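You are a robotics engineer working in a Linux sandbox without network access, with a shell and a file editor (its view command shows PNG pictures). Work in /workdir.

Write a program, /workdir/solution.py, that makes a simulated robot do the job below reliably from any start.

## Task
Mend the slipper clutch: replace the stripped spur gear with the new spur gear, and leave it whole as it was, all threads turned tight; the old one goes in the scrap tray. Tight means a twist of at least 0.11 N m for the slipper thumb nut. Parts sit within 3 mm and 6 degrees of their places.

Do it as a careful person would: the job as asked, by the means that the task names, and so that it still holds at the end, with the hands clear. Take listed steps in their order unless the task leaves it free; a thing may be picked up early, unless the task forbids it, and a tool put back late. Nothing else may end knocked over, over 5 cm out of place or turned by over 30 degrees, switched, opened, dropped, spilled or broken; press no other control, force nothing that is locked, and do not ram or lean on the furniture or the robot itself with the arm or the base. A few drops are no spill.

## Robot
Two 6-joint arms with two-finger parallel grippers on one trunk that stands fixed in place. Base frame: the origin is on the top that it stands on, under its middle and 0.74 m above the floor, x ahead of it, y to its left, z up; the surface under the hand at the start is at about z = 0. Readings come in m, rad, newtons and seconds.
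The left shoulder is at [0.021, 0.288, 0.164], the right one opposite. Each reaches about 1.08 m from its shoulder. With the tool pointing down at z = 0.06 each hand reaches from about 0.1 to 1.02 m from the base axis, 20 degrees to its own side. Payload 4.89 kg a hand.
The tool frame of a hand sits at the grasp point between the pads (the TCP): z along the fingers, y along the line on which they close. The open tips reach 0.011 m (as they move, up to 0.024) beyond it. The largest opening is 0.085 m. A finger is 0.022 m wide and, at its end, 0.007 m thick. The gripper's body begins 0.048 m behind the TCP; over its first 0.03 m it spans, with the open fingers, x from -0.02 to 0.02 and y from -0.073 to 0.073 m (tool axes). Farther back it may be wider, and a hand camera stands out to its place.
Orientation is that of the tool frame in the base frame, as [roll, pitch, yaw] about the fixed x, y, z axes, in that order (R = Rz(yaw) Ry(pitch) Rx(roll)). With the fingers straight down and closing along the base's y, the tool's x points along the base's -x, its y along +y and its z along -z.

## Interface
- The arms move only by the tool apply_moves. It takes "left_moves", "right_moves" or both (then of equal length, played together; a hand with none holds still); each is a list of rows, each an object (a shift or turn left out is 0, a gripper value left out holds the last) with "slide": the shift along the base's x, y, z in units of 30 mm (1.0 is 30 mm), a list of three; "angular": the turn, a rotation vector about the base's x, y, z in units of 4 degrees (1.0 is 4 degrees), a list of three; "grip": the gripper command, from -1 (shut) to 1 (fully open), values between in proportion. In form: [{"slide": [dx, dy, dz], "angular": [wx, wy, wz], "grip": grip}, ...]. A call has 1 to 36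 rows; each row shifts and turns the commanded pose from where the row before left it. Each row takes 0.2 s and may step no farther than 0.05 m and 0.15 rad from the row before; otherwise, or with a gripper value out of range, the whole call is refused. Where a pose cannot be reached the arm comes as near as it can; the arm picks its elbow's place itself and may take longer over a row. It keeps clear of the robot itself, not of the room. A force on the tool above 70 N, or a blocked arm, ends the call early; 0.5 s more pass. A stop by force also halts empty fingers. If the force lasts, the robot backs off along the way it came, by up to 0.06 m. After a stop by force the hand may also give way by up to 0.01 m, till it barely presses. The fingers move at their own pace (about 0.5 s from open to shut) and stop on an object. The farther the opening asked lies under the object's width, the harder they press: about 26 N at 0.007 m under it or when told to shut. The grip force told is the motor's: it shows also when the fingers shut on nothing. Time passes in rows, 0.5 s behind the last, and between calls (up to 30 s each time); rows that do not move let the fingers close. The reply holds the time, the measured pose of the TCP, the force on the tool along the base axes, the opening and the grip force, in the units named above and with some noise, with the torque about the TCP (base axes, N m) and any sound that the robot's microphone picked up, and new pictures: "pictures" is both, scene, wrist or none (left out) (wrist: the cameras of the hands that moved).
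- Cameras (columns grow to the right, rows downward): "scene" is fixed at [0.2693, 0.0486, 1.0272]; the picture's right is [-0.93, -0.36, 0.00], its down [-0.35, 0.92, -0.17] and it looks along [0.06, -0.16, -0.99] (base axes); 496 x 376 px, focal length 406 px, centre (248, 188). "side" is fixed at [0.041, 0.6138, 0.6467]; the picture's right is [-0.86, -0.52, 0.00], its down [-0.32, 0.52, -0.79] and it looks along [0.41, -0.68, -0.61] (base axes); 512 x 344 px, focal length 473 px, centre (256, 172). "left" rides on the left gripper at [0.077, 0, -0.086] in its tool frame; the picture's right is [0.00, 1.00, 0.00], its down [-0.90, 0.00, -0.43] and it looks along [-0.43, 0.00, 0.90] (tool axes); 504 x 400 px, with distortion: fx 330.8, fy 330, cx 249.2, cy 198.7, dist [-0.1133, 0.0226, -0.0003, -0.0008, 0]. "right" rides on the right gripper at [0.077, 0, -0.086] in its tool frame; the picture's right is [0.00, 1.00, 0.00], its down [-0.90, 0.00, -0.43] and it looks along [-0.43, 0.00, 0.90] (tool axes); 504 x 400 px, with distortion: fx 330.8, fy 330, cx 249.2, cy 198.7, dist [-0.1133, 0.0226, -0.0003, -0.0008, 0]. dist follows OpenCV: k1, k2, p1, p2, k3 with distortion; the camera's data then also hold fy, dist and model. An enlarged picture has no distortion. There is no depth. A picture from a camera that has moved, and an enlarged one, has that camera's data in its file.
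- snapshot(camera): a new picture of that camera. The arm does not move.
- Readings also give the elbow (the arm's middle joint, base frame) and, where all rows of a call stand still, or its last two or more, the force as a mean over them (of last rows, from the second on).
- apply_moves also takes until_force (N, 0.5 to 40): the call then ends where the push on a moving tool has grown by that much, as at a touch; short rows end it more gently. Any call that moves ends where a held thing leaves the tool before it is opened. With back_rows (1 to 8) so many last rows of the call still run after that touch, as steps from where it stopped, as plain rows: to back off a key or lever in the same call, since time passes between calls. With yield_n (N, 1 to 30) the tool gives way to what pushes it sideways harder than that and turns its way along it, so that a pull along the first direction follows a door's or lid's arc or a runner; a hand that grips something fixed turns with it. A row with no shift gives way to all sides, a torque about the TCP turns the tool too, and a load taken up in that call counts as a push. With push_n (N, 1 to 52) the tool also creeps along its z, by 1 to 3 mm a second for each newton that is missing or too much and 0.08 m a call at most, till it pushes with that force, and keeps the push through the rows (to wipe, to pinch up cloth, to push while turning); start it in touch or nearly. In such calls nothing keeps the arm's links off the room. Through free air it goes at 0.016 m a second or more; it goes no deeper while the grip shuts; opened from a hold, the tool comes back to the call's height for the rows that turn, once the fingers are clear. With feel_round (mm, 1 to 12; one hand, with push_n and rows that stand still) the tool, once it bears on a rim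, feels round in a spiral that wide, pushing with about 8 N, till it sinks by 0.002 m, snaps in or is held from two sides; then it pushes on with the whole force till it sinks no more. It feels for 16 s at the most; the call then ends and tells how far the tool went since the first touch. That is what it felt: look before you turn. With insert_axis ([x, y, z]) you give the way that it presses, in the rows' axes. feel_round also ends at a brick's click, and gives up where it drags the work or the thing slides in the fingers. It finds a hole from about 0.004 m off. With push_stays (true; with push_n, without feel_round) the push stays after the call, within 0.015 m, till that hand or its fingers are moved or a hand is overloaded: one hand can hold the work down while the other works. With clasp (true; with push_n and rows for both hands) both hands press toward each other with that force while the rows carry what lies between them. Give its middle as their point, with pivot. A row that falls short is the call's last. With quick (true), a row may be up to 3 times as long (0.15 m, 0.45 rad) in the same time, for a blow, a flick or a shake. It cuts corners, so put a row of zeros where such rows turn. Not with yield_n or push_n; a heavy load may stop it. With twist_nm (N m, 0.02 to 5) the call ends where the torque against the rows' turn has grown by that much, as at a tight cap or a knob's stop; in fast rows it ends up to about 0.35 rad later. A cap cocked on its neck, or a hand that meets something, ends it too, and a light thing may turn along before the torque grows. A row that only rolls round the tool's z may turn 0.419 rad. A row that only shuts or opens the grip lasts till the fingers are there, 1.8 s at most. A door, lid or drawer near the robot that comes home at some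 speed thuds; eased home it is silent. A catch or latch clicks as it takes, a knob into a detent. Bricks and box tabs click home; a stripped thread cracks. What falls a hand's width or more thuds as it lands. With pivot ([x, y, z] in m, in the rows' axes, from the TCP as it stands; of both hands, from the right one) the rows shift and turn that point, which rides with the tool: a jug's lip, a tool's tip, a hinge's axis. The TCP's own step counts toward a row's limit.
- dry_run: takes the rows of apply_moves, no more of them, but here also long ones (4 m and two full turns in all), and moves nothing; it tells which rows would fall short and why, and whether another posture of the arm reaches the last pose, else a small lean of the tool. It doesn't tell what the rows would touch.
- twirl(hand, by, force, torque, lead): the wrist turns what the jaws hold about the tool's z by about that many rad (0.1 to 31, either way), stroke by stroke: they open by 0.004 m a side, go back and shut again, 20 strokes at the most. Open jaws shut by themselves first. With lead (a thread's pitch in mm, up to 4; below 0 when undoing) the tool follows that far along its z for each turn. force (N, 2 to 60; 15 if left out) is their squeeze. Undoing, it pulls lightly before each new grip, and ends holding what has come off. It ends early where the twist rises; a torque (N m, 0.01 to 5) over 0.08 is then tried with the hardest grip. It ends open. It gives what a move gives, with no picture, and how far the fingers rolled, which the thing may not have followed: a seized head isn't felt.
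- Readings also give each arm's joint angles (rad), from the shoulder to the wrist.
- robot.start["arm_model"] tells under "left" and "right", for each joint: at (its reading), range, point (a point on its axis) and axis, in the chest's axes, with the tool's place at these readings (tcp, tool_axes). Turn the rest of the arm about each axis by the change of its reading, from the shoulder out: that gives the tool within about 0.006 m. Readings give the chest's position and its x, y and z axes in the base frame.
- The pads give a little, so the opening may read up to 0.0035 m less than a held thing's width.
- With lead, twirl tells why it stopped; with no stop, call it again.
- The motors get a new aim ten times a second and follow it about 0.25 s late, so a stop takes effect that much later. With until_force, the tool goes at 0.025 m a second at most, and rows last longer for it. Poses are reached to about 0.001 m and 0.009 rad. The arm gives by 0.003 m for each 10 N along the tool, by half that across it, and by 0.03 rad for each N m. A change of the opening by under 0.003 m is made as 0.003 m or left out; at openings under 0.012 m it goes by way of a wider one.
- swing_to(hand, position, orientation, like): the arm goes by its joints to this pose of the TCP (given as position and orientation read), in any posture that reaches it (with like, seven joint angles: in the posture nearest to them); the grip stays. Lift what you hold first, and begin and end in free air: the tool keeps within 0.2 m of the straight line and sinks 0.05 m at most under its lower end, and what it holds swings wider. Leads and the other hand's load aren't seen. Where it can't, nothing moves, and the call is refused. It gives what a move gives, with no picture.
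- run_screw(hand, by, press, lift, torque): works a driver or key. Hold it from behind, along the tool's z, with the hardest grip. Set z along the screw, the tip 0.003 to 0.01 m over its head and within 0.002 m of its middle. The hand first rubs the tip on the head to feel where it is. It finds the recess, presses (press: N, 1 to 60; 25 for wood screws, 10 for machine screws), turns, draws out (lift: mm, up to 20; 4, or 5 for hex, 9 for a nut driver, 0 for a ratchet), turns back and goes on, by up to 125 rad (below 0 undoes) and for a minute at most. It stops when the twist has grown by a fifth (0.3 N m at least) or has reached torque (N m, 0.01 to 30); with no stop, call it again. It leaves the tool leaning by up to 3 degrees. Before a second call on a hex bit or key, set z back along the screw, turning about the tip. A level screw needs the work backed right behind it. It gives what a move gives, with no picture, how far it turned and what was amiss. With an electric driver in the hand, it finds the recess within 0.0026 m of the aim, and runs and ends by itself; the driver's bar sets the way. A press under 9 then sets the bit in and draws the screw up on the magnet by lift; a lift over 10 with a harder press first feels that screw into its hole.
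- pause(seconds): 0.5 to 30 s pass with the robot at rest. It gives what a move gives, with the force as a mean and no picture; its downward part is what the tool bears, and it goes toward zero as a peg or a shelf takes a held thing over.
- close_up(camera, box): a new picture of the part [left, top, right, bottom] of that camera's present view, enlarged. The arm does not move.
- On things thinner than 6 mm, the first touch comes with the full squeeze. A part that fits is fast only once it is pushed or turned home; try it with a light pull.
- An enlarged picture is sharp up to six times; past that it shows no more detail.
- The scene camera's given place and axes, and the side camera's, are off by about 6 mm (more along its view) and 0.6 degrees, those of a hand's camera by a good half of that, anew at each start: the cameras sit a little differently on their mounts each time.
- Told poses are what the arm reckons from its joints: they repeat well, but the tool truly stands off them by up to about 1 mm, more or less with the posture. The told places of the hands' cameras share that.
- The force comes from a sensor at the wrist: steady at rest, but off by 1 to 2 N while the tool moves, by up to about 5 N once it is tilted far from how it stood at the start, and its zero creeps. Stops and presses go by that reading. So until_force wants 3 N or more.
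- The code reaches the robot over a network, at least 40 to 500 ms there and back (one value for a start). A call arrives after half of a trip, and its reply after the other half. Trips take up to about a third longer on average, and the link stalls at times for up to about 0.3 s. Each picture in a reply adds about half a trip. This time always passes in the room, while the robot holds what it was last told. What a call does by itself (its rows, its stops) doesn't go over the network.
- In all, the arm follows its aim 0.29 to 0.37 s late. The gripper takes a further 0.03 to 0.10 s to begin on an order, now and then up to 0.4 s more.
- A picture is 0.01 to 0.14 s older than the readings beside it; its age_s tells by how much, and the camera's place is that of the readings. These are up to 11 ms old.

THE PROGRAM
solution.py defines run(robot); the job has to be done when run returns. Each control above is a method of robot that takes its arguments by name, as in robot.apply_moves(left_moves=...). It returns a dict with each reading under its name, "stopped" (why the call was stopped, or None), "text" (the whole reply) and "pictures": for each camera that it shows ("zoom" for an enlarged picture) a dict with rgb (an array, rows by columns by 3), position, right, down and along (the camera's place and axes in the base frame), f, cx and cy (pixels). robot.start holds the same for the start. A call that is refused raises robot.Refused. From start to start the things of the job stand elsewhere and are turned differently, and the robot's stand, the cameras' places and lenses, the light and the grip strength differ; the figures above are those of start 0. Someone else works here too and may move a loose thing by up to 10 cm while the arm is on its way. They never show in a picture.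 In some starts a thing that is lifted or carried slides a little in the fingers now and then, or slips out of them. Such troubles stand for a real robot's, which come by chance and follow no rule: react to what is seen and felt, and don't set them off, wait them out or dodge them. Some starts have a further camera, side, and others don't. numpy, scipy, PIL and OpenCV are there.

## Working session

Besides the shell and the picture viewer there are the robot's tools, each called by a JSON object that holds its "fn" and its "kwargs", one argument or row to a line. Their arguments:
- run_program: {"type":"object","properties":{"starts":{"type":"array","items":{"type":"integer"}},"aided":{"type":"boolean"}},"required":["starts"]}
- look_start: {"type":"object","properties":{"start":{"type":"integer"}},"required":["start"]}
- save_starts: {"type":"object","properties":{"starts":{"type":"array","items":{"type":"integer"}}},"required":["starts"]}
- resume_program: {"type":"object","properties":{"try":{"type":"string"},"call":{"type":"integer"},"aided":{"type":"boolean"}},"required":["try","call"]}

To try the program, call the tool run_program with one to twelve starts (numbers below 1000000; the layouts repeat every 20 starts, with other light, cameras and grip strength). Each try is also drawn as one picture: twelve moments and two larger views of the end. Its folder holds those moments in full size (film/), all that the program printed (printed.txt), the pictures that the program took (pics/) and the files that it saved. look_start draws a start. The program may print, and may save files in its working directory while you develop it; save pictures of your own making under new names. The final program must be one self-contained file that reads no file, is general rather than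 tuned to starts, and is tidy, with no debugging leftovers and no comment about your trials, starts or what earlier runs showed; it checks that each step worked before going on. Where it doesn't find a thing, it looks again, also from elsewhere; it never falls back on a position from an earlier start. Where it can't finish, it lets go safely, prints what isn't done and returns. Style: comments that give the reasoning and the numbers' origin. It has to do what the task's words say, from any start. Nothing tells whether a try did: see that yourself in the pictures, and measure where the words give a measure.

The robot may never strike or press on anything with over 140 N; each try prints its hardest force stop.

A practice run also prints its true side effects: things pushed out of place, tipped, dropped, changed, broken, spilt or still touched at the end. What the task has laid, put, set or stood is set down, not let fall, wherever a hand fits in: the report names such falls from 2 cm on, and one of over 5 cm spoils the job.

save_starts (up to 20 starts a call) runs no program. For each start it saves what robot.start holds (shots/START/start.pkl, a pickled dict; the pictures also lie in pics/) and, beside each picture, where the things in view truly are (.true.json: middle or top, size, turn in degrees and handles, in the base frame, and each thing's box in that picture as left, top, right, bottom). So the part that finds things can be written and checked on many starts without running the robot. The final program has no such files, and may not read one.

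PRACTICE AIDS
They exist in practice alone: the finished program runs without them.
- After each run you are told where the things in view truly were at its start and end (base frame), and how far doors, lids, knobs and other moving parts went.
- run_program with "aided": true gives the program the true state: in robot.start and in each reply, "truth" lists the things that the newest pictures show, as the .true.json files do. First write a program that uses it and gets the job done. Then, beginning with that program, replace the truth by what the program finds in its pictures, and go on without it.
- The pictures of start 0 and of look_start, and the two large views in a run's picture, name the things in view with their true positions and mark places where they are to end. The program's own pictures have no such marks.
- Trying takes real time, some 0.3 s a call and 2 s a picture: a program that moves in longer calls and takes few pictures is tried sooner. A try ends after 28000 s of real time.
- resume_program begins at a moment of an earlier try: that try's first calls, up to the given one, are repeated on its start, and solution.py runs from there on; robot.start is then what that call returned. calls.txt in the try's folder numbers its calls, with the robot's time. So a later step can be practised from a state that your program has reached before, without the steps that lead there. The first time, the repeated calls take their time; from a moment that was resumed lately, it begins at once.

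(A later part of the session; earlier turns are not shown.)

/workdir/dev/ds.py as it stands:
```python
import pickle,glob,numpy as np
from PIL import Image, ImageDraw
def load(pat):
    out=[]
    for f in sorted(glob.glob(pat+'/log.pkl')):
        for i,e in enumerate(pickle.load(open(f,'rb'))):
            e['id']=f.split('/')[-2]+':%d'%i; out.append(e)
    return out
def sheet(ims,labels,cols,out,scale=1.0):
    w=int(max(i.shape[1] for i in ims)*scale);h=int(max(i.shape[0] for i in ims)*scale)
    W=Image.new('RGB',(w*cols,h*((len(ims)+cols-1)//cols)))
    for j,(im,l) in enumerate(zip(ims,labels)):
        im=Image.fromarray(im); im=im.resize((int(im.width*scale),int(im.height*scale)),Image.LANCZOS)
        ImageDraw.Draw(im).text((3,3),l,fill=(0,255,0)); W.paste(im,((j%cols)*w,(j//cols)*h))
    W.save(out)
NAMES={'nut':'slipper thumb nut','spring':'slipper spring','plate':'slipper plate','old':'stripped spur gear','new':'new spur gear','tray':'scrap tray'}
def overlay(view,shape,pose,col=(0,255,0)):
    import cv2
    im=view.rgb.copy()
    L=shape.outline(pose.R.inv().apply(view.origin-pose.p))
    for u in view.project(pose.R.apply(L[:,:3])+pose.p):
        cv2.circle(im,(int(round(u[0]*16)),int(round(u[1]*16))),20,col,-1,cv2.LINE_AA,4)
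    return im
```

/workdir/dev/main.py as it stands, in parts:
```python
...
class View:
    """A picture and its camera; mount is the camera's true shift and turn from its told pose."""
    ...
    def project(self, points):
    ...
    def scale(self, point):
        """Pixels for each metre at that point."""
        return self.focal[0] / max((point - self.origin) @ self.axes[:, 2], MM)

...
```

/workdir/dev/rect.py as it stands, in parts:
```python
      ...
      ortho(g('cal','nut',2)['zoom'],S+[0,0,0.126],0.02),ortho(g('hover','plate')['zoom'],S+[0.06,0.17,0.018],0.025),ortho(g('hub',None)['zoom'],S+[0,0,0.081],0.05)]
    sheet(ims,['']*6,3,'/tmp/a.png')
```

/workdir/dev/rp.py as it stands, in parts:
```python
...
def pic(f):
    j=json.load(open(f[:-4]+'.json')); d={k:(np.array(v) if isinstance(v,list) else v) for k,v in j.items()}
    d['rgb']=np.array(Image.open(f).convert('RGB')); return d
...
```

```bash
cd /workdir; sed -n 900,1450p dev/main.py
```

```text
    def on_shaft(self, pose):
        return apart(pose.p, self.shaft.p) < 6 * MM and pose.p[2] > HUB.seat

    def take_stock(self):
        """Also takes a picture from each outlook, against which a part that goes astray will stand out."""
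        self.first_views = dict(self.overviews())
        self.find_tray()
        spare = self.search(NEW_GEAR)
        if spare.p[2] > BOARD.top + NEW_GEAR.height:
            self.peg = [Block(Pose(spare.p), (0, 0), 9 * MM, spare.p[2] + 3 * MM)]

    def overviews(self):
        """The overview of the board, then views from beside it."""
        if not self.held:
            self.arm.grip(0.085)
        for outlook in ((0, 0), (0.06, 0), (0, 0.12), (-0.06, 0), (0, -0.12)):
            try:
                view = self.overview(*outlook)
            except Setback:
                continue
            if not any(outlook):
                self.map_out(view)
            yield outlook, view

    def find_tray(self):
        for _, view in self.overviews():
            plan = self.plan_of(view, TRAY.top - 5 * MM)
            rough = plan.rectangle(plan.mask(TRAY) & self.before_leaflet(plan), 6 * MM)
            if rough is None:
                continue
            top = TRAY.top - BOARD.top * (self.board_block().distance(rough.p) > 0)
            close = self.camera.zoom(rough.p, 0.07)
            tray = close and fit(TRAY, [close], rough.at(top), 8 * MM, spin=8 * DEG)
            if tray and tray.score > GOOD_MATCH:
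                self.where[TRAY] = tray
                return tray
        raise Setback("the tray is not in any picture")

    def before_leaflet(self, plan):
        """Leaves out the parts that are only printed on the leaflet."""
        return self.ahead(plan.points) < LEAFLET_FOOT + 0.015

    def search(self, part):
        """Finds a part wherever and however it lies. A weak match counts only for want of a better."""
        self.where.pop(part, None)
        finds = []
        for guess in self.guesses(part):
            if all(apart(guess.p, found.p) > 0.01 for found in finds):
                finds += filter(None, [self.measure(part, guess)])
            if finds and finds[-1].score > GOOD_MATCH + 0.05:
                break
        if not finds:
            raise Setback(f"the {part.name} is not in any picture")
        found = self.where[part] = strongest(finds)
        self.leaflet = max(self.leaflet, self.ahead(found.p) + part.width / 2)
        return found

    def guesses(self, part):
        """Rough poses of what may be the part, from one outlook after another."""
        for outlook, view in self.overviews():
            guesses = []
            for place in self.likely_places(part, view, self.first_views.get(outlook, view)):
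                guesses += filter(None, [self.identify(part, view.origin, place)])
                if guesses and guesses[-1].score > GOOD_MATCH + 0.25:
                    break
            # Among middling matches the order of the places tells more than the scores.
            yield from sorted(guesses, key=lambda guess: -np.digitize(guess.score, [GOOD_MATCH, 0.6]))[:3]

    def likely_places(self, part, view, first_view):
        """Patches of the part's colour, above all where the picture has changed for no known reason."""
        plan, first = (self.plan_of(v, BOARD.top + part.height, view.origin) for v in (view, first_view))
        likely, changed = self.before_leaflet(plan), plan.changed_since(first).astype(float)
        for other, pose in self.where.items():
            if other is TRAY:  # which is as red as the plate
                likely &= Block(pose, TRAY.rims[0], 0.01, 0).distance(plan.points) > 0
            elif isinstance(other, Part):
                larger = (view.origin[2] - plan.level) / (view.origin[2] - pose.p[2])
                middle = view.origin + larger * (pose.p - view.origin)
                changed[plan.near(middle, larger * other.width / 2 + 6 * MM)] *= 0.1
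        return plan.blobs(part, likely + 10 * plan.mean(changed, 0.7 * part.width), 6)

    def identify(self, part, eye, place):
        """A first pose for the part, if it is what the hand camera sees toward place."""
        sight = np.linspace(eye, place + 0.05 * (place - eye), 200)
        under = self.ground(sight, self.blocks()) + part.height / 2
        place = sight[np.argmax(sight[:, 2] <= under)] if (sight[:, 2] <= under).any() else place
        view = self.camera.zoom(place, part.width / 2 + 0.015)
        best, reach = None, 5 * MM + part.width / 10
        for R in attitudes(part) if view else ():
            guess = fit_part(part, [view], Pose(place, R), reach, part.width / 2, 25 * DEG)
            if guess.score > (best.score if best else PART_MATCH) and colour_fits(part, view, guess):
                best = guess
                if best.score > GOOD_MATCH + 0.2:
                    break
        if best:  # one view tells the distance poorly, but the part cannot be sunk in the table
            sunk = max(part.half_height(best.axis) - best.p[2], 0)
            return best.shifted(sunk * (eye - best.p) / (eye - best.p)[2])

    def measure(self, part, guess):
        """The part's whole pose, from close views from up to three sides."""
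        views, yaws, blocks, hand = [], [], self.blocks(), hand_points(0.085)
        if not self.held:
            self.arm.grip(0.085)
        for yaw in np.array([0, -120, -180, 90, -60, 45, -90, -150]) * DEG:
            tool = Pose(at_height(guess.p, max(CARRY, guess.p[2] + 0.07)), pointing_down(yaw))
            sight = np.linspace(guess.p, tool.world(self.camera.place), 40)[2:]
            if (len(views) == 3 or any(abs(wrap(yaw - other)) < 55 * DEG for other in yaws)
                    or (sight[:, 2] < self.ground(sight, blocks)).sum() > 2
                    or self.overlap(tool, hand, blocks) or not self.reachable(tool)):
                continue
            self.travel(tool)
            views.append(self.camera.zoom(guess.p, part.width / 2 + 0.018))
            yaws.append(yaw)
        views = [view for view in views if view]
        if len(views) < 2:
            return None
        best = fit_part(part, views, Pose(guess.p), 0.01, 0.02)  # most often it stands upright
        for R in [guess.R] + attitudes(part):
            if best.score > GOOD_MATCH + 0.2:
                break
            found = fit_part(part, views[:1], Pose(guess.p, R), 8 * MM, 0.015, 25 * DEG)
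            found = fit_part(part, views, found, MM, 0.02, 8 * DEG)
            best = strongest([best, found])
        rivals = [best]
        if part is NUT:  # the same knurled drum, with the collar at its other end
            rivals.append(Pose(best.world(sum(NUT.drums[0][1:]) * UP), best.R * FLIP))
        best = strongest(fit_part(part, views, rival, MM, 2 * MM, 8 * DEG) for rival in rivals)
        if best.score < GOOD_MATCH - 0.07 or not any(colour_fits(part, view, best) for view in views):
            return None
        if part is not NUT and best.axis[2] < 0:
            best = replace(best, R=best.R * FLIP)  # all but the nut are alike on both faces
        if best.axis[2] > np.cos((18 if part is SPRING else 3) * DEG):
            best = replace(best, R=about_z(best.yaw))  # upright, as near as can be told
            standing = self.ground(best.p[None], blocks)[0] + part.height / 2
            if abs(best.p[2] - standing) < 3 * MM:
                best = replace(best, p=at_height(best.p, standing))
        return best

    def sight(self, part, pose, reach, **options):
        """The part's pose now; if it is no longer there, its place is forgotten."""
        seen = self.camera.see(part, pose, reach, **options)
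        if seen is None:
            self.where.pop(part, None)
            raise Setback(f"the {part.name} is not where it should be")
        self.where[part] = seen
        return seen

    # ---- picking up

    def grasps(self, part, pose):
        """Tool poses across the part's width, each with its opening and how far it may be raised.

        Deep grasps along the part's axis come first. In a tight spot the hand leans, opens
        less, stays higher, or takes the part with one edge of its pads.
        """
        options = []
        for turn, lean in product(np.arange(-180, 180, 22.5) * DEG, np.linspace(*LEANS, 19)):
            R = pointing_down(self.work_yaw + turn, lean)
            closing = R.apply([0, 1, 0])
            askew = closing @ pose.axis
            if abs(askew) > 0.2:
                continue
            R = turn_between(closing, (closing - askew * pose.axis) / np.sqrt(1 - askew ** 2)) * R
            facing = -R.apply(UP) @ pose.axis
            slant = np.arccos(np.clip(facing if part is NUT else abs(facing), -1, 1))
            for gap, slack, aside in product((0.014, 0.007), (0.002, 0.008), (0, 0.006, -0.006)):
                cost = slant + 0.03 * abs(turn) + abs(askew) / 2
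                cost += 0.06 * (gap < 0.01) + 0.15 * (slack > 0.002) + 0.4 * bool(aside)
                tool = Pose(pose.p - R.apply([aside, 0, grip_depth(part)]), R)
                options.append((cost, tool, part.width + gap, slack))
        return [option[1:] for option in sorted(options, key=lambda option: option[0])]

    def clear_grasps(self, part, pose):
        """The grasps that, raised a little if need be, touch nothing else on the way in."""
        blocks = self.blocks(without=part)
        for tool, opening, slack in self.grasps(part, pose):
            hand = np.vstack([hand_points(opening), hand_points(part.width)])
            rise = self.overlap(tool, hand, blocks)
            tool = tool.shifted(rise * UP)
            shallow = rise > slack or tool.world(hand)[:, 2].min() > pose.p[2] - MM
            tried = any(apart(tool.p, other.p) < 5 * MM and (other.R.inv() * tool.R).magnitude() < 20 * DEG
                        for other in self.balked)
            if not (shallow or tried or self.overlap(tool.shifted(-HOVER * tool.axis), hand, blocks)):
                yield tool, opening

    def plan_grasp(self, part, pose):
        for tool, opening in islice(self.clear_grasps(part, pose), 500):
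            if self.reachable(tool):
                return tool, opening
        self.where.pop(part, None)
        self.balked.clear()
        raise NoGrasp(f"the fingers cannot get at the {part.name}")

    def reach_round(self, part):
        """Brings the open fingers round the part, looking on the way and again when they are there."""
        pose = self.where.get(part) or self.search(part)
        tool, opening = self.plan_grasp(part, pose)
        hover = tool.shifted(-HOVER * tool.axis)
        self.travel(hover.no_lower_than(CARRY))
        self.arm.grip(opening)
        self.balked.append(tool)  # stays if the hand does not get there
        self.travel(hover)
        shift = self.sight(part, pose, 7 * MM).p - pose.p
        if np.linalg.norm(shift) > 2 * MM:
            self.move(hover.shifted(shift))
        self.move(tool.shifted(shift), step=3 * MM, until_force=GUARD)
        self.balked.pop()
        shift = self.sight(part, self.where[part], 3 * MM).p - pose.p
        self.arm.settle(tool.p + shift)

    def pick_up(self, part):
        """Leaves the part in the fingers at carrying height."""
        if self.held is part:
            return
        self.reach_round(part)
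        if self.on_shaft(self.where[part]):
            if part is NUT:
                self.unscrew()
            if part is OLD_GEAR and self.mesh is None:
                self.mesh = self.where[part].yaw
        self.close_on(part)
        # A part that binds on the shaft or the peg must not lift what it sits on.
        self.move(self.arm.aim.shifted(0.02 * UP).no_lower_than(CARRY), step=3 * MM, until_force=GUARD)

    def close_on(self, part):
        hold = self.arm.pose.relative(self.where.pop(part))
        self.arm.grip(0)
        if abs(self.arm.read("opening") - part.width) > 3.5 * MM:
            self.arm.grip(part.width + 0.01)
            raise Setback(f"the fingers missed the {part.name}")
        if part is not NUT and hold.axis[2] > 0:
            hold = replace(hold, R=hold.R * FLIP)
        self.held, self.hold = part, Pose(hold.p * [1, 0, 1], hold.R)  # the pads centre it between them

    def let_go(self, gap=0.008):
        self.arm.grip(self.held.width + gap)
        self.held = None

    # ---- setting down

    @property
    def slant(self):
        """The angle, about the closing line, between the held part's axis and the tool's."""
        return np.arctan2(-self.hold.axis[0], -self.hold.axis[2])

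    def placing(self, point, floor, yaw, extra_lean=0.0):
        """The tool pose at that yaw that stands the held part on floor, as upright as can be."""
        R = pointing_down(yaw, np.clip(extra_lean - self.slant, *LEANS))
        middle = at_height(point, floor + self.held.half_height(R.apply(self.hold.axis)))
        return Pose(middle - R.apply(self.hold.p), R)

    def set_down(self, tool, gap):
        """Lowers the part till it is borne, and lets go; returns where it should now lie."""
        self.travel(tool.shifted(12 * MM * UP))  # it may have slid down in the fingers
        if self.try_move(tool.shifted(-10 * MM * UP), step=MM, until_force=TOUCH):
            raise Setback(f"nothing is under the {self.held.name}")
        laid = self.arm.pose.carrying(self.hold)
        self.let_go(gap)
        self.move(self.arm.aim.shifted(0.045 * UP))
        return laid

    def parking_places(self):
        """Tool poses that stand the held part on the board with room round it, the best first."""
        part, board, blocks = self.held, self.where[BOARD], self.blocks()
        half = np.array(BOARD.rims[0]) - part.width / 2 - 0.018
        spots = board.world([(x, y, 0) for x, y in product(np.linspace(-half[0], half[0], 9),
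                                                           np.linspace(-half[1], half[1], 25))])
        room = np.min([block.distance(spots) for block in blocks + self.spent], axis=0) - part.width / 2
        # Close to the trunk and the arms' feet the hand can take only a few poses.
        cramp = sum(np.maximum(radius - np.hypot(*(spots[:, :2] - foot).T), 0) for foot, radius in
                    (((0, 0), 0.2), ((0.06, 0.42), 0.3), ((0.06, -0.42), 0.36)))
        cost = np.hypot(*(spots - self.shaft.p).T[:2]) - 5 * np.minimum(room, 0.04) + 3 * cramp
        hand = np.vstack([hand_points(part.width + 0.014), hand_points(part.width)])
        for index in np.argsort(cost):
            if room[index] < 0.012:
                continue
            for turn in np.array([0, 45, -45, 90, -90, 135, -135, 180]) * DEG:
                tool = self.placing(spots[index], BOARD.top, self.work_yaw + turn)
                rise = self.overlap(tool, hand, blocks)
                if rise < 7 * MM and (rise < 2 * MM or abs(self.slant) > 10 * DEG):
                    yield spots[index], tool.shifted(max(rise - MM, 0) * UP)

    def park(self):
        """Stands the held part on bare board. A part that lay on its side is set upright by this."""
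        part = self.held
        for spot, tool in islice(self.parking_places(), 100):
            if self.reachable(tool):
                break
        else:
            raise Setback(f"there is no room for the {part.name}")
        self.travel(tool.at(CARRY))
        self.spent.append(Block(Pose(spot), (0, 0), part.width / 2, 0))  # stays if this fails
        view = self.camera.zoom(spot, part.width / 2 + 0.01) if abs(self.slant) < 10 * DEG else None
        if view:
            plan = Plan(view, spot, part.width / 2 + 4 * MM, MM)
            glare = plan.rgb[..., 0] > 240
            if (plan.seen & ~plan.mask(BOARD) & ~glare).mean() > 0.05:
                raise Setback(f"the place for the {part.name} is not bare")
        self.set_down(tool, 0.008)
        self.spent.pop()
        upright = Pose(spot + part.height / 2 * UP)
        self.where[part] = self.camera.see(part, upright, 6 * MM) or self.search(part)

    def take_off(self, part):
        self.pick_up(part)
        self.park()

    def scrap(self):
        """Sets the stripped gear down in the tray."""
        if TRAY not in self.where:
            self.find_tray()
        try:
            self.pick_up(OLD_GEAR)
        except NoGrasp:
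            self.find_tray()
            if self.scrapped():  # it slipped into a corner of the tray, and has to stay there
                return
            raise
        if abs(self.slant) > 25 * DEG:
            self.park()
            self.pick_up(OLD_GEAR)
        # Only along the tray's length is there room for the fingers beside the gear.
        tray = self.where[TRAY]
        for lean, turn, half_turn in product((0, 12, -12, 22, -22), (0, 12, -12), (0, 180)):
            stance = ((half_turn + turn) * DEG, lean * DEG)
            if self.reachable(self.in_tray(tray, *stance)):
                break
        else:
            del self.where[TRAY]
            raise Setback("the tray is out of reach")
        # From low down the gear and the fingers hide half of the rim, so that look is only a check.
        for height, reach, least in ((0.13, 5 * MM, GOOD_MATCH - 0.1), (0.04, MM, PART_MATCH - 0.1)):
            self.travel(self.in_tray(tray, *stance).shifted(height * UP))
            view = self.camera.zoom(tray.p, 0.06)
            tray = view and fit(TRAY, [view], tray, reach, spin=reach / 0.07)
            if not tray or tray.score < least:
                del self.where[TRAY]
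                raise Setback("the tray is not where it was")
            self.where[TRAY] = tray
        self.where[OLD_GEAR] = self.set_down(self.in_tray(tray, *stance), 0.004)
        self.travel(self.arm.aim.at(CARRY))
        if not self.scrapped():
            raise Setback("the stripped gear is not lying in the tray")

    def in_tray(self, tray, turn, lean):
        return self.placing(tray.p, tray.p[2] - TRAY_DEPTH, tray.yaw + turn, lean)

    def scrapped(self):
        """Whether the hand camera sees the tray where it was, and the stripped gear flat on its floor."""
        tray = self.where[TRAY]
        view = self.camera.zoom(tray.p, 0.06)
        if view:
            tray = fit(TRAY, [view], tray, 8 * MM, spin=8 * DEG)
            gear = fit_part(OLD_GEAR, [view], tray.shifted((OLD_GEAR.height / 2 - TRAY_DEPTH) * UP), 0.017)
            if tray.score > PART_MATCH and gear.score > GOOD_MATCH:
                self.where.update({TRAY: tray, OLD_GEAR: gear})
                return True
        self.where.pop(OLD_GEAR, None)
        del self.where[TRAY]
        return False

    def check_tray(self):
        if not self.held:
            self.find_tray()
            if self.scrapped():
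                return
        self.scrap()

    # ---- fitting on the shaft

    def fit_to_mount(self):
        """The fingers must not foul the gearbox, and must be able to straighten round the nut."""
        off_axis, slant = (3.5 * MM, 8 * DEG) if self.held is NUT else (8 * MM, 21 * DEG)
        sagged = self.hold.p[2] - grip_depth(self.held)
        return abs(self.hold.p[0]) < off_axis and abs(self.slant) < slant and sagged < 4 * MM

    def out_of_mesh(self, gear):
        """The least turn that gives a gear's teeth and holes the places that the stripped one's had."""
        return wrap(self.mesh - gear.yaw, 0, HOLE_PITCH)

    def mounting(self, z, yaw):
        """The tool pose near that yaw that has the held part on the shaft's line, its middle at z."""
        if self.held is NEW_GEAR:
            yaw += self.out_of_mesh(self.placing(self.shaft.p, 0, yaw).carrying(self.hold))
        return self.placing(self.shaft.p, z - self.held.height / 2, yaw)

    def mounting_yaw(self):
        """A yaw at which the hand can take the held part down to its seat."""
        blocks = self.blocks()
        hand = hand_points(self.held.width + 0.008)
        for yaw in self.work_yaw + np.array([0, 180, 36, -36, 144, -144]) * DEG:
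            home = self.mounting(self.held.seat, yaw)
            if self.overlap(home, hand, blocks) < 4 * MM and self.reachable(home):
                return yaw
        self.park()
        raise Setback("the hand cannot reach the shaft as it holds the part")

    def slide_on(self, part, under, depth):
        """Lowers the part over the shaft till its middle is below depth, and keeps hold of it."""
        self.pick_up(part)
        for _ in range(2):  # from upside down the nut takes two quarter turns
            if not self.fit_to_mount():
                self.park()
                self.pick_up(part)
        start, yaw = SHAFT_TIP + part.height / 2 + 5 * MM, self.mounting_yaw()
        self.travel(self.mounting(start + 0.06, yaw))  # from here the camera sees past the held part
        mark = self.camera.see(under, self.seated(under), 7 * MM)
        if mark is None:
            self.map_out(self.overview())
            raise Setback(f"the {under.name} is not where it was")
        self.shaft = Pose(at_height(mark.p, 0), self.shaft.R)
        self.move(self.mounting(start, yaw))
        carried = self.arm.pose.carrying(self.hold)  # it matches less well with the pads at its sides
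        seen = self.camera.see(part, carried, 4 * MM, 5 * MM, 15 * DEG, least=0.35)
        if seen:
            self.hold = self.arm.pose.relative(seen)
        if not seen or not self.fit_to_mount():
            self.park()
            raise Setback(f"the {part.name} shifted in the fingers")
        self.move(self.mounting(start, yaw))
        self.arm.settle(at_height(self.shaft.p, start), self.hold.p)
        # The bore can catch on the shaft's tip, and again where its thread ends.
        for _ in range(4):
            way = part.seat - 2 * MM - self.arm.pose.world(self.hold.p)[2]
            self.try_move(self.arm.aim.shifted(way * UP), step=MM, until_force=TOUCH)
            if self.arm.pose.world(self.hold.p)[2] < depth:
                return
            self.arm.feel_round()
            self.check_load()
        raise Setback(f"the {part.name} does not go down the shaft")

    def fit_on(self, part, under):
        self.slide_on(part, under, part.seat + 5 * MM)
        self.let_go()
        self.move(self.arm.aim.at(CARRY))
        seen = self.sight(part, self.seated(part), 2.5 * MM)
        if part is NEW_GEAR and abs(self.out_of_mesh(seen)) > 3 * DEG:  # half of what the task allows
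            raise Setback("the new gear turned in the fingers on its way down")

    # ---- the thread

    def centre_on_nut(self):
        """Opens the fingers and sets them true to the nut; returns its height over its seat."""
        self.arm.grip(NUT.width + 0.014)
        below = self.arm.pose.world([0, 0, grip_depth(NUT)])
        view = self.camera.zoom(below, 0.024)
        nut = fit_part(NUT, [view], Pose(below), 5 * MM, 5 * MM)
        if nut.score < GOOD_MATCH:
            self.where.pop(NUT, None)
            raise Setback("the thumb nut is not between the fingers")
        self.where[NUT] = nut
        goal = nut.p + grip_depth(NUT) * UP
        self.move(Pose(goal, self.arm.upright))
        self.arm.settle(goal)
        return nut.p[2] - NUT.seat

    def unscrew(self):
        """One twirl gives two and a half turns, and leaves the hand a little askew and off the nut."""
        for _ in range(5):
            self.arm.twirl(by=-31, lead=-PITCH_MM, torque=0.3)
            if "come off" in self.arm.stopped:
                self.where[NUT] = Pose(self.arm.pose.world([0, 0, grip_depth(NUT)]))
                return
            if self.centre_on_nut() > THREAD + 0.5 * MM:
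                return
        raise Setback("the thumb nut does not come off")

    def fit_nut(self):
        self.slide_on(NUT, PLATE, NUT.seat + THREAD + 2 * MM)
        self.held = None
        if abs(self.hold.p[0]) > 1.2 * MM or abs(self.slant) > 3 * DEG:
            self.centre_on_nut()  # it has slid in the fingers, and a twirl turns about the tool's axis
        for _ in range(6):
            self.arm.twirl(by=31, lead=PITCH_MM, torque=TIGHT - 0.03)
            stiff = "twist" in self.arm.stopped
            if self.centre_on_nut() < 2 * MM and stiff:
                return
        raise Setback("the thumb nut does not go home")

    def tighten(self):
        """Turns on in small steps till the wrist reads the twist, which grows by 0.005 N m a degree.

        It is read right after each step, since the pads creep and it fades within two seconds.
        """
        self.reach_round(NUT)
        zero, readings, self.twist = self.arm.resting_twist(), [0.0], 0.0
        self.arm.grip(0)
        while len(readings) <= 8 and self.twist < TIGHT:
            self.arm.go(Pose(self.arm.aim.p, about_z(-5 * DEG) * self.arm.aim.R))
            readings.append(self.arm.read("ft_torque")[2] - zero)
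            self.twist = max(np.mean(readings[-2:]), readings[-1] - 0.03)  # a lone one needs more margin
        self.arm.grip(NUT.width + 0.014)
        if self.twist < TIGHT:
            raise Setback("the thumb nut is not tight yet")
        if self.centre_on_nut() > 2 * MM:
            raise Setback("the thumb nut is stiff but not home")


def run(robot):
    Job(robot).run()
```

```bash
cd /workdir; ls; ls dev; python3 - <<'E'
import pickle,glob,json
f=sorted(glob.glob('shots/*/start.pkl'))[0]
s=pickle.load(open(f,'rb'))
print(json.dumps(s['arm_model'],default=lambda x:list(x),indent=0).replace('\n',' '))
print({k:v for k,v in s.items() if k not in('pictures','arm_model','text')})
E
cat dev/p_lie.py; cat dev/p_drop.py; cat dev/build.sh
```

```text
__pycache__
dev
pics
runs
shots
solution.py
start0
S.pkl
base.py
base2.py
build.sh
cal.pkl
cal.py
col.py
dims.py
ds.py
endsheet.py
harness.py
lie.pkl
main.py
main_v033.py
main_v1.py
main_v2.py
main_v3.py
main_v4.py
mont.py
p_brk.py
p_drop.py
p_exp.py
p_lie.py
p_move.py
p_off.py
p_spin.py
rect.py
rp.py
skel.py
t1.py
t2.py
t3.py
t4.py
t5.py
t6.py
v.png
vis.py
{ "left": { "at": [ 0.28815, 0.12427, 0.0, 1.44897, 1.57272, 1.57027, 0.28868 ], "range": [ [ -2.96706, 2.96706 ], [ -1.65806, 1.95477 ], [ 0.0, 0.0 ], [ 0.03491, 2.86234 ], [ -1.15192, 4.76475 ], [ -2.96706, 2.96706 ], [ -3.05433, 3.05433 ] ], "point": [ [ 0.06, 0.42, 0.0 ], [ 0.0208, 0.2877, 0.0 ], [ 0.0208, 0.2877, 0.0 ], [ 0.1085, 0.3983, 0.4218 ], [ 0.4843, 0.2869, 0.4208 ], [ 0.4482, 0.1651, 0.4208 ], [ 0.5441, 0.1367, 0.3207 ] ], "axis": [ [ 0.0, 0.0, -1.0 ], [ 0.2843, 0.9587, 0.0 ], [ 0.0, 0.0, 0.0 ], [ 0.2843, 0.9587, 0.0 ], [ -0.2843, -0.9587, 0.0 ], [ 0.9587, -0.2843, -0.0006 ], [ 0.0007, 0.0003, 1.0 ] ], "slides": [ false, false, false, false, false, false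, false ], "tcp": [ 0.544, 0.1366, 0.1787 ], "tool_axes": [ [ -1.0, -0.0004, 0.0007 ], [ -0.0004, 1.0, -0.0003 ], [ -0.0007, -0.0003, -1.0 ] ] }, "right": { "at": [ 0.01344, 0.03456, 0.0, 1.62054, 1.6551, 1.57097, 0.01326 ], "range": [ [ -2.96706, 2.96706 ], [ -1.65806, 1.95477 ], [ 0.0, 0.0 ], [ 0.03491, 2.86234 ], [ -1.15192, 4.76475 ], [ -2.96706, 2.96706 ], [ -3.05433, 3.05433 ] ], "point": [ [ 0.06, -0.42, 0.0 ], [ 0.0581, -0.282, 0.0 ], [ 0.0581, -0.282, 0.0 ], [ 0.0746, -0.4128, 0.4248 ], [ 0.4652, -0.4075, 0.3917 ], [ 0.4635, -0.2805, 0.3917 ], [ 0.5634, -0.2792, 0.2917 ] ], "axis": [ [ 0.0, 0.0, 1.0 ], [ -0.0135, 0.9999, 0.0 ], [ 0.0, 0.0, 0.0 ], [ -0.0135, 0.9999, 0.0 ], [ 0.0135, -0.9999, 0.0 ], [ -0.9999, -0.0135, 0.0001 ], [ -0.0001, -0.0001, -1.0 ] ], "slides": [ false, false, false, false, false, false, false ], "tcp": [ 0.5634, -0.2792, 0.1497 ], "tool_axes": [ [ -1.0, -0.0002, 0.0001 ], [ -0.0002, 1.0, -0.0001 ], [ -0.0001, -0.0001, -1.0 ] ] } }
{'stopped': None, 't': 0.0, 'left_position': [0.5438, 0.1364, 0.3425], 'left_orientation': [3.141, 0.0, 3.141], 'left_contact_force': [0.0, 0.0, 0.0], 'left_ft_torque': [0.0, 0.0, 0.0], 'left_opening': 0.0852, 'left_gripper_force': 0.0, 'left_joint angles': [0.288, 0.124, 0.0, 1.449, 1.573, 1.571, 0.288], 'left_elbow': [0.1091, 0.3979, 0.586], 'right_position': [0.5636, -0.2792, 0.3137], 'right_orientation': [-3.141, 0.0, -3.142], 'right_contact_force': [0.0, 0.0, 0.0], 'right_ft_torque': [0.0, 0.0, 0.0], 'right_opening': 0.0852, 'right_gripper_force': 0.2, 'right_joint angles': [0.014, 0.035, 0.0, 1.621, 1.655, 1.571, 0.014], 'right_elbow': [0.0751, -0.413, 0.5888], 'chest position': [-0.0001, 0.0001, 0.164], 'chest axes': [[1.0, 0.0, 0.0], [0.0, 1.0, 0.0], [0.0, 0.0, 1.0]]}

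def patch(job):
    """Lays the spring on its side the first time that it is parked."""
    import zlib
    rng = np.random.default_rng(zlib.crc32(job.robot.start['pictures']['scene']['rgb'].tobytes()))
    park, state = Job.park, {'n': 0}
    def park2(self):
        if self.held is not SPRING or state['n']:
            return park(self)
        state['n'] = 1
        blocks = self.blocks(); hand = hand_points(0.03)
        for _ in range(400):
            spot = self.where[BOARD].world([rng.uniform(-0.07, 0.06), rng.choice([-1, 1]) * rng.uniform(0.08, 0.19), 0])
            if min(b.distance(spot) for b in blocks) < 0.03: continue
            R = pointing_down(rng.uniform(-180, 120) * DEG, 62 * DEG)
            tool = Pose(at_height(spot, BOARD.top + 0.012) - R.apply(self.hold.p), R)
            rise = self.overlap(tool, hand, blocks)
            tool = tool.shifted(rise * UP)
            if rise < 0.012 and self.reachable(tool): break
        self.travel(tool); self.let_go(); self.move(self.arm.aim.shifted(0.05 * UP))
        print('LAID at', np.round((spot - self.shaft.p) / MM), 'call', job.robot.n)
        raise Setback('laid on its side')
    Job.park = park2
    Job.TRIES = NTRIES
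    if STOP:
        take_off = Job.take_off
        def take2(self, part):
            if part is PLATE: raise SystemError('stop here')
            return take_off(self, part)
        Job.take_off = take2
NTRIES = 2
STOP = True

def patch(job):
    """Lets one or two parts fall during carrying moves; which ones depends on the start picture."""
    import zlib
    rng = np.random.default_rng(zlib.crc32(job.robot.start['pictures']['scene']['rgb'].tobytes()))
    # (part, number of the carrying move)
    parts = [NUT, SPRING, PLATE, OLD_GEAR, NEW_GEAR]
    plan = {}
    for i in rng.choice(5, NDROP, replace=False):
        plan[parts[i]] = int(rng.integers(1, 4 if parts[i] in (OLD_GEAR, NEW_GEAR) else 9))
    print('PLAN', {p.name: n for p, n in plan.items()})
    go = Arm.go
    def go2(self, goal, step=0.03, **o):
        p = job.held
        if self is job.arm and p in plan and np.linalg.norm(goal.p - self.aim.p) > 0.02:
            plan[p] -= 1
            if plan[p] < 0:
                del plan[p]
                f = rng.uniform(0.15, 0.9)
                a, b = self.split(self.aim.R), self.split(goal.R); m = a + f * (b - a)
                mid = Pose(self.aim.p + f * (goal.p - self.aim.p), Rot.from_rotvec(m * [1, 1, 0]) * about_z(m[2]) * FLIP)
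                go(self, mid, step, **o)
                print('DROP', p.name, 'at', np.round((self.pose.p - job.shaft.p) / MM), 'call', job.robot.n)
                self.grip(p.width + 0.004); self.grip(0)
                return False
        return go(self, goal, step, **o)
    Arm.go = go2
NDROP = 2
#!/bin/bash
# build.sh final | build.sh dev [patch files...]
cd /workdir
if [ "$1" = final ]; then cp dev/main.py solution.py; else shift; cat dev/main.py dev/harness.py "$@" > solution.py; fi
python3 -m py_compile solution.py && wc -l solution.py
```

```bash
cd /workdir; ls runs | tail -45 | tr '\n' ' '; echo; ls runs/033 | head; for r in 030 032 033 034; do echo == $r; for d in runs/$r/*/; do n=$(basename $d); f=$d/printed.txt; [ -f $f ] && grep -v "The clutch is mended" $f | head -5 | sed "s/^/$n: /"; done; done 2>/dev/null | cut -c1-200
```

```text
032_start223 033_start13227 033_start254232 033_start31234 033_start41225 033_start508228 033_start612235 033_start66229 033_start730230 033_start77226 033_start880233 033_start90224 033_start9231 034_start13227 034_start240 034_start241 034_start242 034_start243 034_start244 034_start730230 034_start77226 035_start245 035_start246 035_start247 035_start248 035_start249 035_start250 035_start251 035_start252 035_start253 035_start255 035_start256 036_start260 036_start261 036_start262 036_start263 036_start264 036_start265 036_start266 036_start267 036_start268 036_start269 037_start261 038_start261 039_start264 
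== 030
== 032
== 033
== 034ls: cannot access 'runs/033': No such file or directory
```

```bash
cd /workdir; grep -rl "left the tool" runs/*/*/calls.txt runs/*/*/printed.txt runs/*/*/out.txt 2>/dev/null | head -40; echo; grep -r "slipped out" runs/*/*/printed.txt | cut -c1-160 | head -60
```

```text
grep: runs/*/*/printed.txt: No such file or directory
```

```bash
cd /workdir; ls runs/033_start9231; for d in runs/03[0-4]_*/; do n=$(basename $d); cat $d/printed.txt $d/out.txt 2>/dev/null | grep -v "The clutch is mended" | grep -E "^[a-z ]+: " | head -5 | sed "s/^/$n: /"; done | cut -c1-200; echo; grep -l "left the tool" runs/*/*.txt | tr '\n' ' '
```

```text
calls.txt
film
film.png
pics
printed.txt
solution.py
031_start70: screwing on the thumb nut: the thumb nut is not where it should be
031_start70: screwing on the thumb nut: the thumb nut is not where it should be
031_start73: fitting the plate: the plate is not where it should be
031_start73: fitting the plate: the plate is not where it should be
033_start13227: fitting the spring: the spring shifted in the fingers
034_start13227: fitting the new gear: the new gear turned in the fingers on its way down
034_start13227: fitting the new gear: the new gear turned in the fingers on its way down
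034_start240: fitting the new gear: the new gear turned in the fingers on its way down
034_start240: fitting the new gear: the new gear turned in the fingers on its way down
034_start241: fitting the new gear: the new gear turned in the fingers on its way down
034_start241: fitting the new gear: the new gear turned in the fingers on its way down
034_start242: fitting the new gear: the new gear turned in the fingers on its way down
034_start242: screwing on the thumb nut: the thumb nut is not where it should be
034_start242: fitting the new gear: the new gear turned in the fingers on its way down
034_start242: screwing on the thumb nut: the thumb nut is not where it should be
034_start243: fitting the new gear: the new gear turned in the fingers on its way down
034_start243: fitting the new gear: the new gear turned in the fingers on its way down
034_start244: fitting the new gear: the new gear turned in the fingers on its way down
034_start244: fitting the new gear: the new gear turned in the fingers on its way down
034_start730230: fitting the new gear: the new gear turned in the fingers on its way down
034_start730230: screwing on the thumb nut: the thumb nut is not where it should be
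034_start730230: fitting the new gear: the new gear turned in the fingers on its way down
034_start730230: screwing on the thumb nut: the thumb nut is not where it should be
034_start77226: fitting the new gear: the new gear turned in the fingers on its way down
034_start77226: fitting the new gear: the new gear turned in the fingers on its way down

runs/006_start0/printed.txt runs/018_start40/out.txt runs/023_start107/out.txt runs/026_start120/out.txt runs/027_start138/out.txt runs/028_start60/out.txt 
```

```bash
cd /workdir; for f in runs/018_start40 runs/023_start107 runs/026_start120 runs/027_start138 runs/028_start60; do echo == $f; grep -n "left the tool" $f/out.txt | cut -c1-260 | head -3; grep -n "DROP\|slipped" $f/out.txt | cut -c1-200| head -5; done; ls -d runs/*/ | wc -l
```

```text
== runs/018_start40
23:   apply_moves #121 t=354  [0.3265, 0.1695, 0.0507] [0.4, 0.0, 0.8] [0.0, 0.01, 0.01] stopped in row 5 (left hand): the held thing left the tool; the comman 
24:taking off the plate: the plate slipped out of the fingers
37:DROP plate at [ 65. 187.  80.] call 178
38:taking off the plate: the plate slipped out of the fingers
53:DROP stripped gear at [  -2. -159.   65.] call 267
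54:putting the stripped gear in the tray: the stripped gear slipped out of the fingers
== runs/023_start107
59:   apply_moves #207 t=484  [0.328, 0.1686, 0.152] [0.5, 0.2, 0.6] [-0.03, 0.06, 0.01] stopped in row 6 (left hand): the held thing left the tool; the comman ['heard: thud']
60:fitting the plate: the plate slipped out of the fingers
== runs/026_start120
59:   apply_moves #207 t=473  [0.3187, 0.1999, 0.1768] [0.9, 0.8, -0.2] [-0.11, 0.12, 0.03] stopped in row 2 (left hand): the held thing left the tool; the comman ['heard: thud']
70:   apply_moves #237 t=516  [0.3207, 0.1927, 0.0881] [0.8, 0.7, -1.1] [-0.12, 0.11, 0.01] stopped in row 20 (left hand): the held thing left the tool; the comma 
60:fitting the plate: the plate slipped out of the fingers
71:fitting the plate: the plate slipped out of the fingers
== runs/027_start138
61:   apply_moves #206 t=510  [0.335, 0.1904, 0.1408] [-0.3, 0.1, -0.2] [0.0, -0.07, 0.02] stopped in row 2 (left hand): the held thing left the tool; the comman ['heard: thud']
72:   apply_moves #236 t=558  [0.3341, 0.1904, 0.0529] [0.2, 0.1, -0.5] [-0.01, 0.03, 0.0] stopped in row 10 (left hand): the held thing left the tool; the comma 
62:fitting the plate: the plate slipped out of the fingers
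73:fitting the plate: the plate slipped out of the fingers
== runs/028_start60
44:   apply_moves #168 t=428  [0.3275, 0.1635, 0.0676] [0.1, -0.4, 0.6] [0.07, 0.02, 0.01] stopped in row 5 (left hand): the held thing left the tool; the comman 
56:   apply_moves #204 t=492  [0.1951, 0.1482, 0.078] [-0.1, -0.5, -0.1] [0.08, 0.0, 0.0] stopped in row 4 (left hand): the held thing left the tool; the comman 
17:DROP thumb nut at [-70. 107.  84.] call 86
18:taking off the thumb nut: the thumb nut slipped out of the fingers
45:taking off the plate: the plate slipped out of the fingers
57:taking off the plate: the plate slipped out of the fingers
86:DROP new gear at [  0.   1. 160.] call 287
207
```

```bash
cd /workdir; cat dev/rp.py; cat dev/harness.py; python3 - <<'E'
import pickle
d=pickle.load(open('dev/lie.pkl','rb'))
for k,v in d.items():
    print(k,{a:(b if a not in('far','near') else len(b)) for a,b in v.items()})
    break
v=d[261]; print(type(v['far'][0]), type(v['near'][0]))
print([(k,len(v['far']),len(v['near'])) for k,v in d.items()])
E
```

```text
import sys,json,glob,os; sys.path.insert(0,'/workdir/dev')
from main import *
from ds import sheet
from PIL import Image
np.set_printoptions(precision=2,suppress=True,linewidth=200)
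def pic(f):
    j=json.load(open(f[:-4]+'.json')); d={k:(np.array(v) if isinstance(v,list) else v) for k,v in j.items()}
    d['rgb']=np.array(Image.open(f).convert('RGB')); return d
def draw(view,thing,pose,im=None,col=(0,255,0)):
    im=view.picture['rgb'].copy() if im is None else im
    for u in view.project(pose.world(thing.outline(pose.local(view.origin))[:,:3])):
        cv2.circle(im,(int(round(u[0]*16)),int(round(u[1]*16))),20,col,-1,cv2.LINE_AA,4)
    return im
def calib(run,S,verbose=False,first=0):
    top=np.array([S[0],S[1],0.126]); si=[]; ims=[]
    for f in sorted(glob.glob(run+'/pics/*zoom.png'))[first:first+7]:
        v=View(pic(f)); n=fit_part(NUT,[v],Pose(top-0.007*UP),0.014,0.015)
        si.append((v.picture,v.project(n.p+0.007*UP))); ims.append(draw(v,NUT,n))
        if verbose: print(f[-12:],(n.p+0.007*UP-top)/MM,round(n.score,2))
    m,t,miss=solve_mount(si,top)
    if verbose:
        print('mount',m[:3]/MM,m[3:]/DEG,'top',(t-top)/MM,'miss',miss/MM)
        for p,px in si:
            v=View(p,m); print('  ',(v.project(t)-px)/v.scale(t)/MM)
    return m,ims
def fake_job(mount=np.zeros(6)):
    j=Job.__new__(Job); j.where={}; j.shaft=None; j.peg=[]; j.spent=[]; j.leaflet=LEAFLET_FOOT; j.balked=[]; j.held=None
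    return j
def pics_after(run,call,n):
    calls=[l.split() for l in open(run+'/calls.txt')]
    pc=[int(c[0]) for c in calls if c[3] in('snapshot','close_up')]
    fs=[f for f in sorted(glob.glob(run+'/pics/*.png'),key=lambda f:int(os.path.basename(f).split('_')[0])) if not os.path.basename(f).startswith('000')]
    assert len(pc)==len(fs),(len(pc),len(fs))
    return [(c,f) for c,f in zip(pc,fs) if c>=call][:n]


# ======================= development harness (not part of the final program)
import sys, time, pickle, traceback, functools
np.set_printoptions(precision=1, suppress=True, linewidth=200)
TN = {NUT: 'slipper thumb nut', SPRING: 'slipper spring', PLATE: 'slipper plate', OLD_GEAR: 'stripped spur gear', NEW_GEAR: 'new spur gear', TRAY: 'scrap tray'}
OPT = dict(drop=0)
#OPTIONS
class Tap:
    def __init__(s, r):
        s.r = r; s.start = r.start; s.Refused = r.Refused; s.T = {}; s.t = 0; s.n = 0; s.pics = []; s.up(r.start)
    def up(s, o):
        s.t = o.get('t', s.t)
        for t in o.get('truth', []):
            if 'centre' in t: s.T[t['name']] = t
    def __getattr__(s, k):
        def f(**kw):
            o = getattr(s.r, k)(**kw); s.n += 1; s.up(o)
            if k == 'twirl' or 'feel_round' in kw or (o.get('stopped') and not ('as much as was asked' in o['stopped'] and kw.get('until_force') == TOUCH)) or 'heard' in o['text']:
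                print('   %s #%d t=%.0f' % (k, s.n, s.t), o.get('fingers rolled', ''), o.get('left_position'), o.get('left_contact_force'), o.get('left_ft_torque'), str(o.get('stopped'))[:70], [l for l in o['text'].split('\n') if 'heard' in l] or '')
            return o
        return f
def fmt(x, J):
    if isinstance(x, Pose):
        S = J.shaft.p if J.shaft is not None else 0
        return '%s tilt %.0f yaw %.0f sc %.2f' % ((x.p - S) / MM, np.arccos(np.clip(x.axis[2], -1, 1)) / DEG, x.yaw / DEG, x.score)
    if isinstance(x, (Part, Slab)): return x.name
    if isinstance(x, tuple): return ' '.join(fmt(y, J) for y in x)
    if isinstance(x, float): return '%.4f' % x
    if isinstance(x, np.ndarray): return str(x / MM)
    return str(x) if isinstance(x, (bool, np.bool_, str, type(None))) else ''
def trace(cls, name, J):
    f = getattr(cls, name)
    def g(self, *a, **k):
        r = f(self, *a, **k); j = J[0]; tr = ''
        if a and isinstance(a[0], Part) and isinstance(r, Pose) and TN.get(a[0]) in j.robot.T:
            t = j.robot.T[TN[a[0]]]; tr = ' | err %s tilt %s' % ((r.p - t['centre']) / MM, t['tilt'])
        print('  %s #%d t=%.0f %s -> %s%s' % (name, j.robot.n, j.robot.t, ' '.join(fmt(x, j) for x in a[:1]), fmt(r, j), tr)); sys.stdout.flush()
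        return r
    setattr(cls, name, g)
def run(robot):
    real = sys.stdout; sys.stdout = open('out.txt', 'w'); t0 = time.process_time()
    tap = Tap(robot); job = Job(tap); J = [job]
    trace(Camera, 'see', J)
    for n in ('plan_grasp', 'identify', 'measure', 'find_tray', 'centre_on_nut', 'set_down', 'scrapped'): trace(Job, n, J)
    go = Arm.go
    def go1(self, goal, step=0.03, **o):
        r = go(self, goal, step, **o)
        if not self.stopped and (not r or np.linalg.norm(goal.relative(self.pose).p) > 1.8 * MM):
            off = goal.relative(self.pose); print('   SHORT #%d' % tap.n, goal.p / MM, self.split(goal.R) / DEG, 'off', off.p / MM, off.R.as_rotvec() / DEG, self.read('joint angles'))
        return r
    Arm.go = go1
    cf = colour_fits
    def cf1(part, view, pose):
        if pose.score > 0.55 and pose.axis[2] > 0.95:
            rgb = view.sample(view.picture['rgb'], pose.world(part.skin(pose.local(view.origin))))[0]
            print('    colour %s %.2f %s %s' % (part.name.replace(' ', '_'), coloured_like(part, rgb).mean(), np.median(rgb, 0).tolist(), np.round(np.median(tints(rgb), 0).astype(float), 2).tolist()))
        return cf(part, view, pose)
    globals()['colour_fits'] = cf1
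    if 'patch' in globals(): patch(job)
    try: job.run()
    except Exception: traceback.print_exc(file=sys.stdout)
    print('END t=%.0f calls=%d cpu=%.0f' % (tap.t, tap.n, time.process_time() - t0)); sys.stdout.flush(); sys.stdout = real
    print(''.join(l for l in open('out.txt') if not l.startswith(' '))[-1200:])
260 {'run': 'runs/036_start260', 'm': array([-0.00059722, -0.00123803,  0.00041976, -0.0037172 , -0.00320585,
        0.00436006]), 'p': array([0.192, 0.161, 0.016]), 'S': (0.262, -0.018), 'far': 5, 'near': 3}
<class 'tuple'> <class 'tuple'>
[(260, 5, 3), (261, 3, 12), (262, 4, 3), (263, 5, 9), (265, 4, 5), (266, 4, 0), (268, 4, 9), (269, 4, 9), (255, 10, 15)]
```

```bash
cd /workdir; cat > dev/t7.py <<'E'
from rp import *
import pickle, sys
d=pickle.load(open('dev/lie.pkl','rb'))
v=d[261]; print(v['far'][0], v['near'][0])
ims=[]
for k,v in d.items():
    for kind in('far','near'):
        for it in v[kind][:2]:
            f=[x for x in it if isinstance(x,str)][0]
            view=View(pic(f),v['m']); u=view.project(v['p']); s=view.scale(v['p'])
            h=int(0.013*s); im=view.picture['rgb']
            c=cv2.getRectSubPix(im,(2*h,2*h),(float(u[0]),float(u[1])))
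            c=cv2.resize(c,(220,220),interpolation=cv2.INTER_CUBIC); cv2.putText(c,f'{k} {kind} {s/1000:.1f}',(2,14),0,0.45,(255,0,0),1); ims.append(c)
while len(ims)%6: ims.append(np.zeros_like(ims[0]))
Image.fromarray(np.vstack([np.hstack(ims[i:i+6]) for i in range(0,len(ims),6)])).save('/tmp/a.png')
E
cd dev && cd .. && PYTHONPATH=dev python3 dev/t7.py
```

```text
Traceback (most recent call last):
  File "/workdir/dev/t7.py", line 1, in <module>
    from rp import *
  File "/workdir/dev/rp.py", line 2, in <module>
    from main import *
  File "/workdir/dev/main.py", line 16, in <module>
    import cv2
ModuleNotFoundError: No module named 'cv2'
```

View /tmp/a.png

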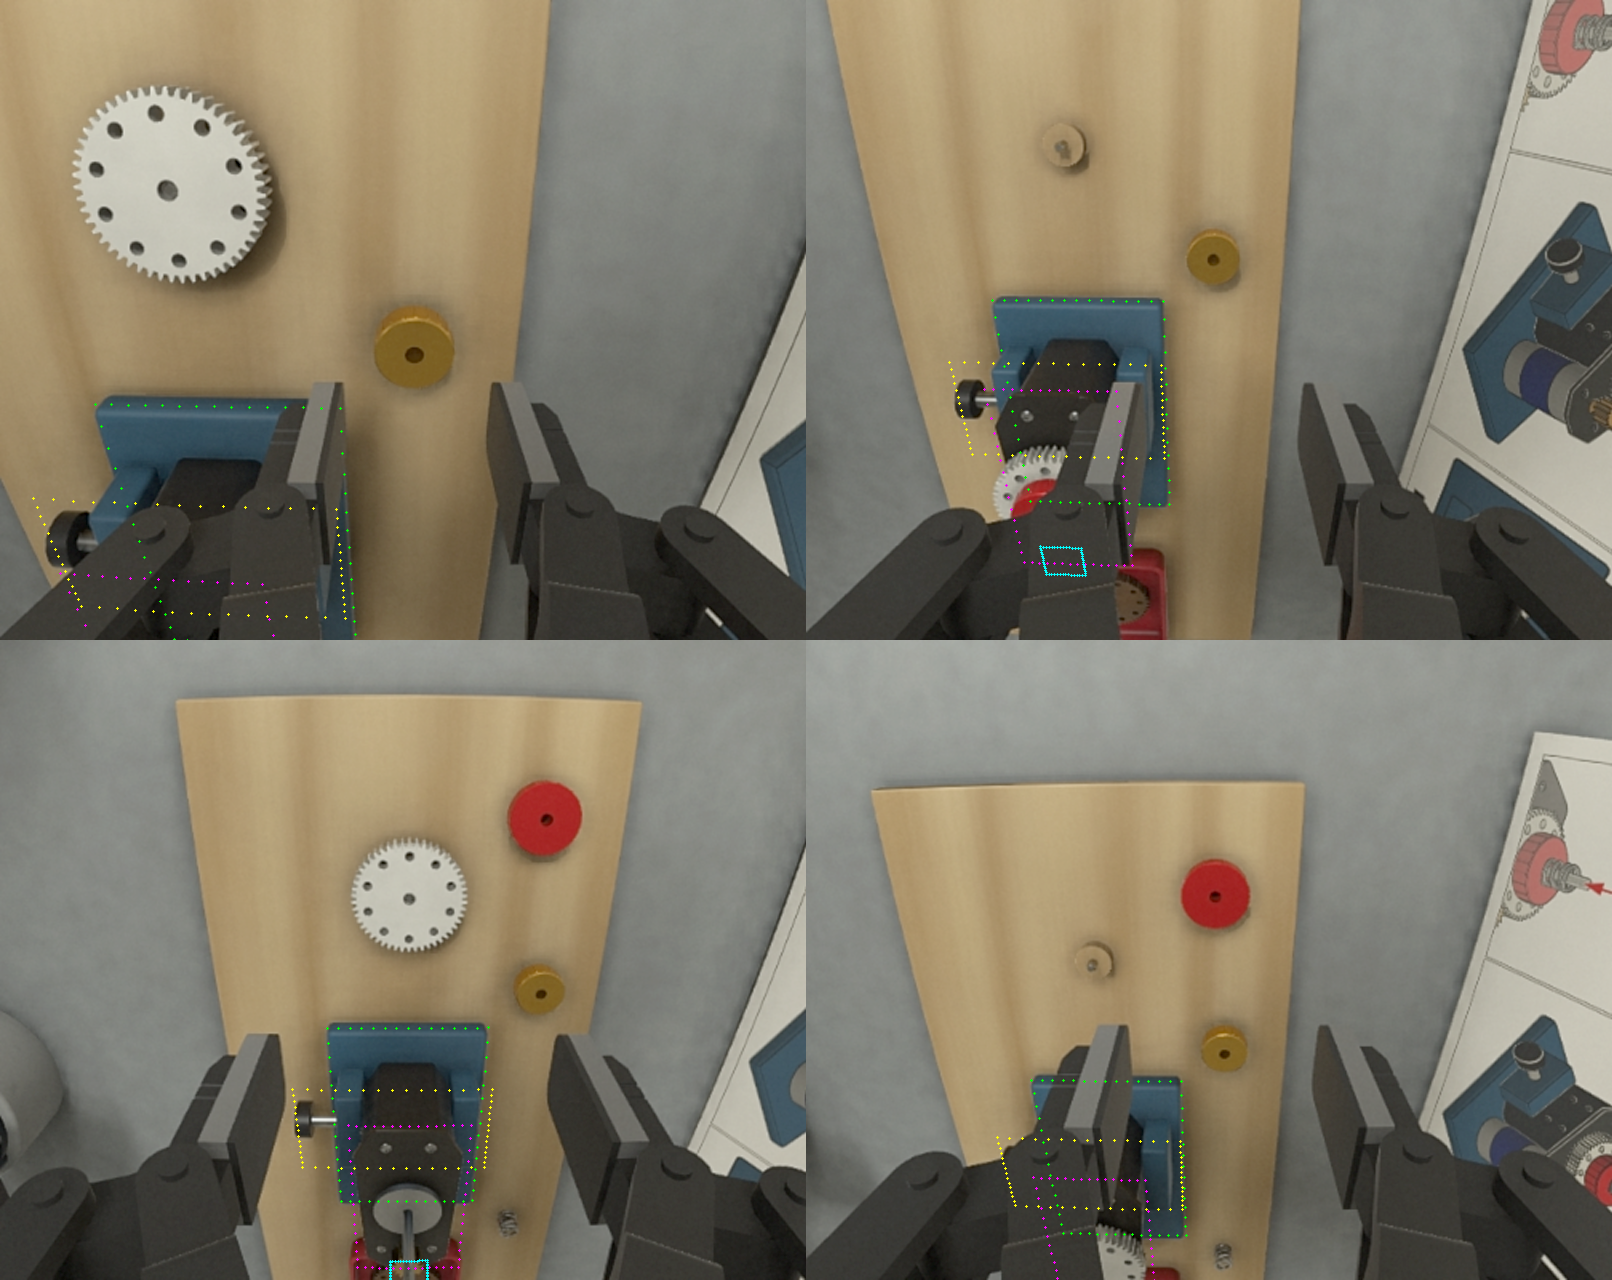

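```bash
cd /workdir; echo $PYTHONPATH; rm -f /tmp/a.png; python3 dev/t7.py
```

```text
(106, 'runs/036_start261/pics/124_zoom.png') (116, 'runs/036_start261/pics/134_zoom.png')
```

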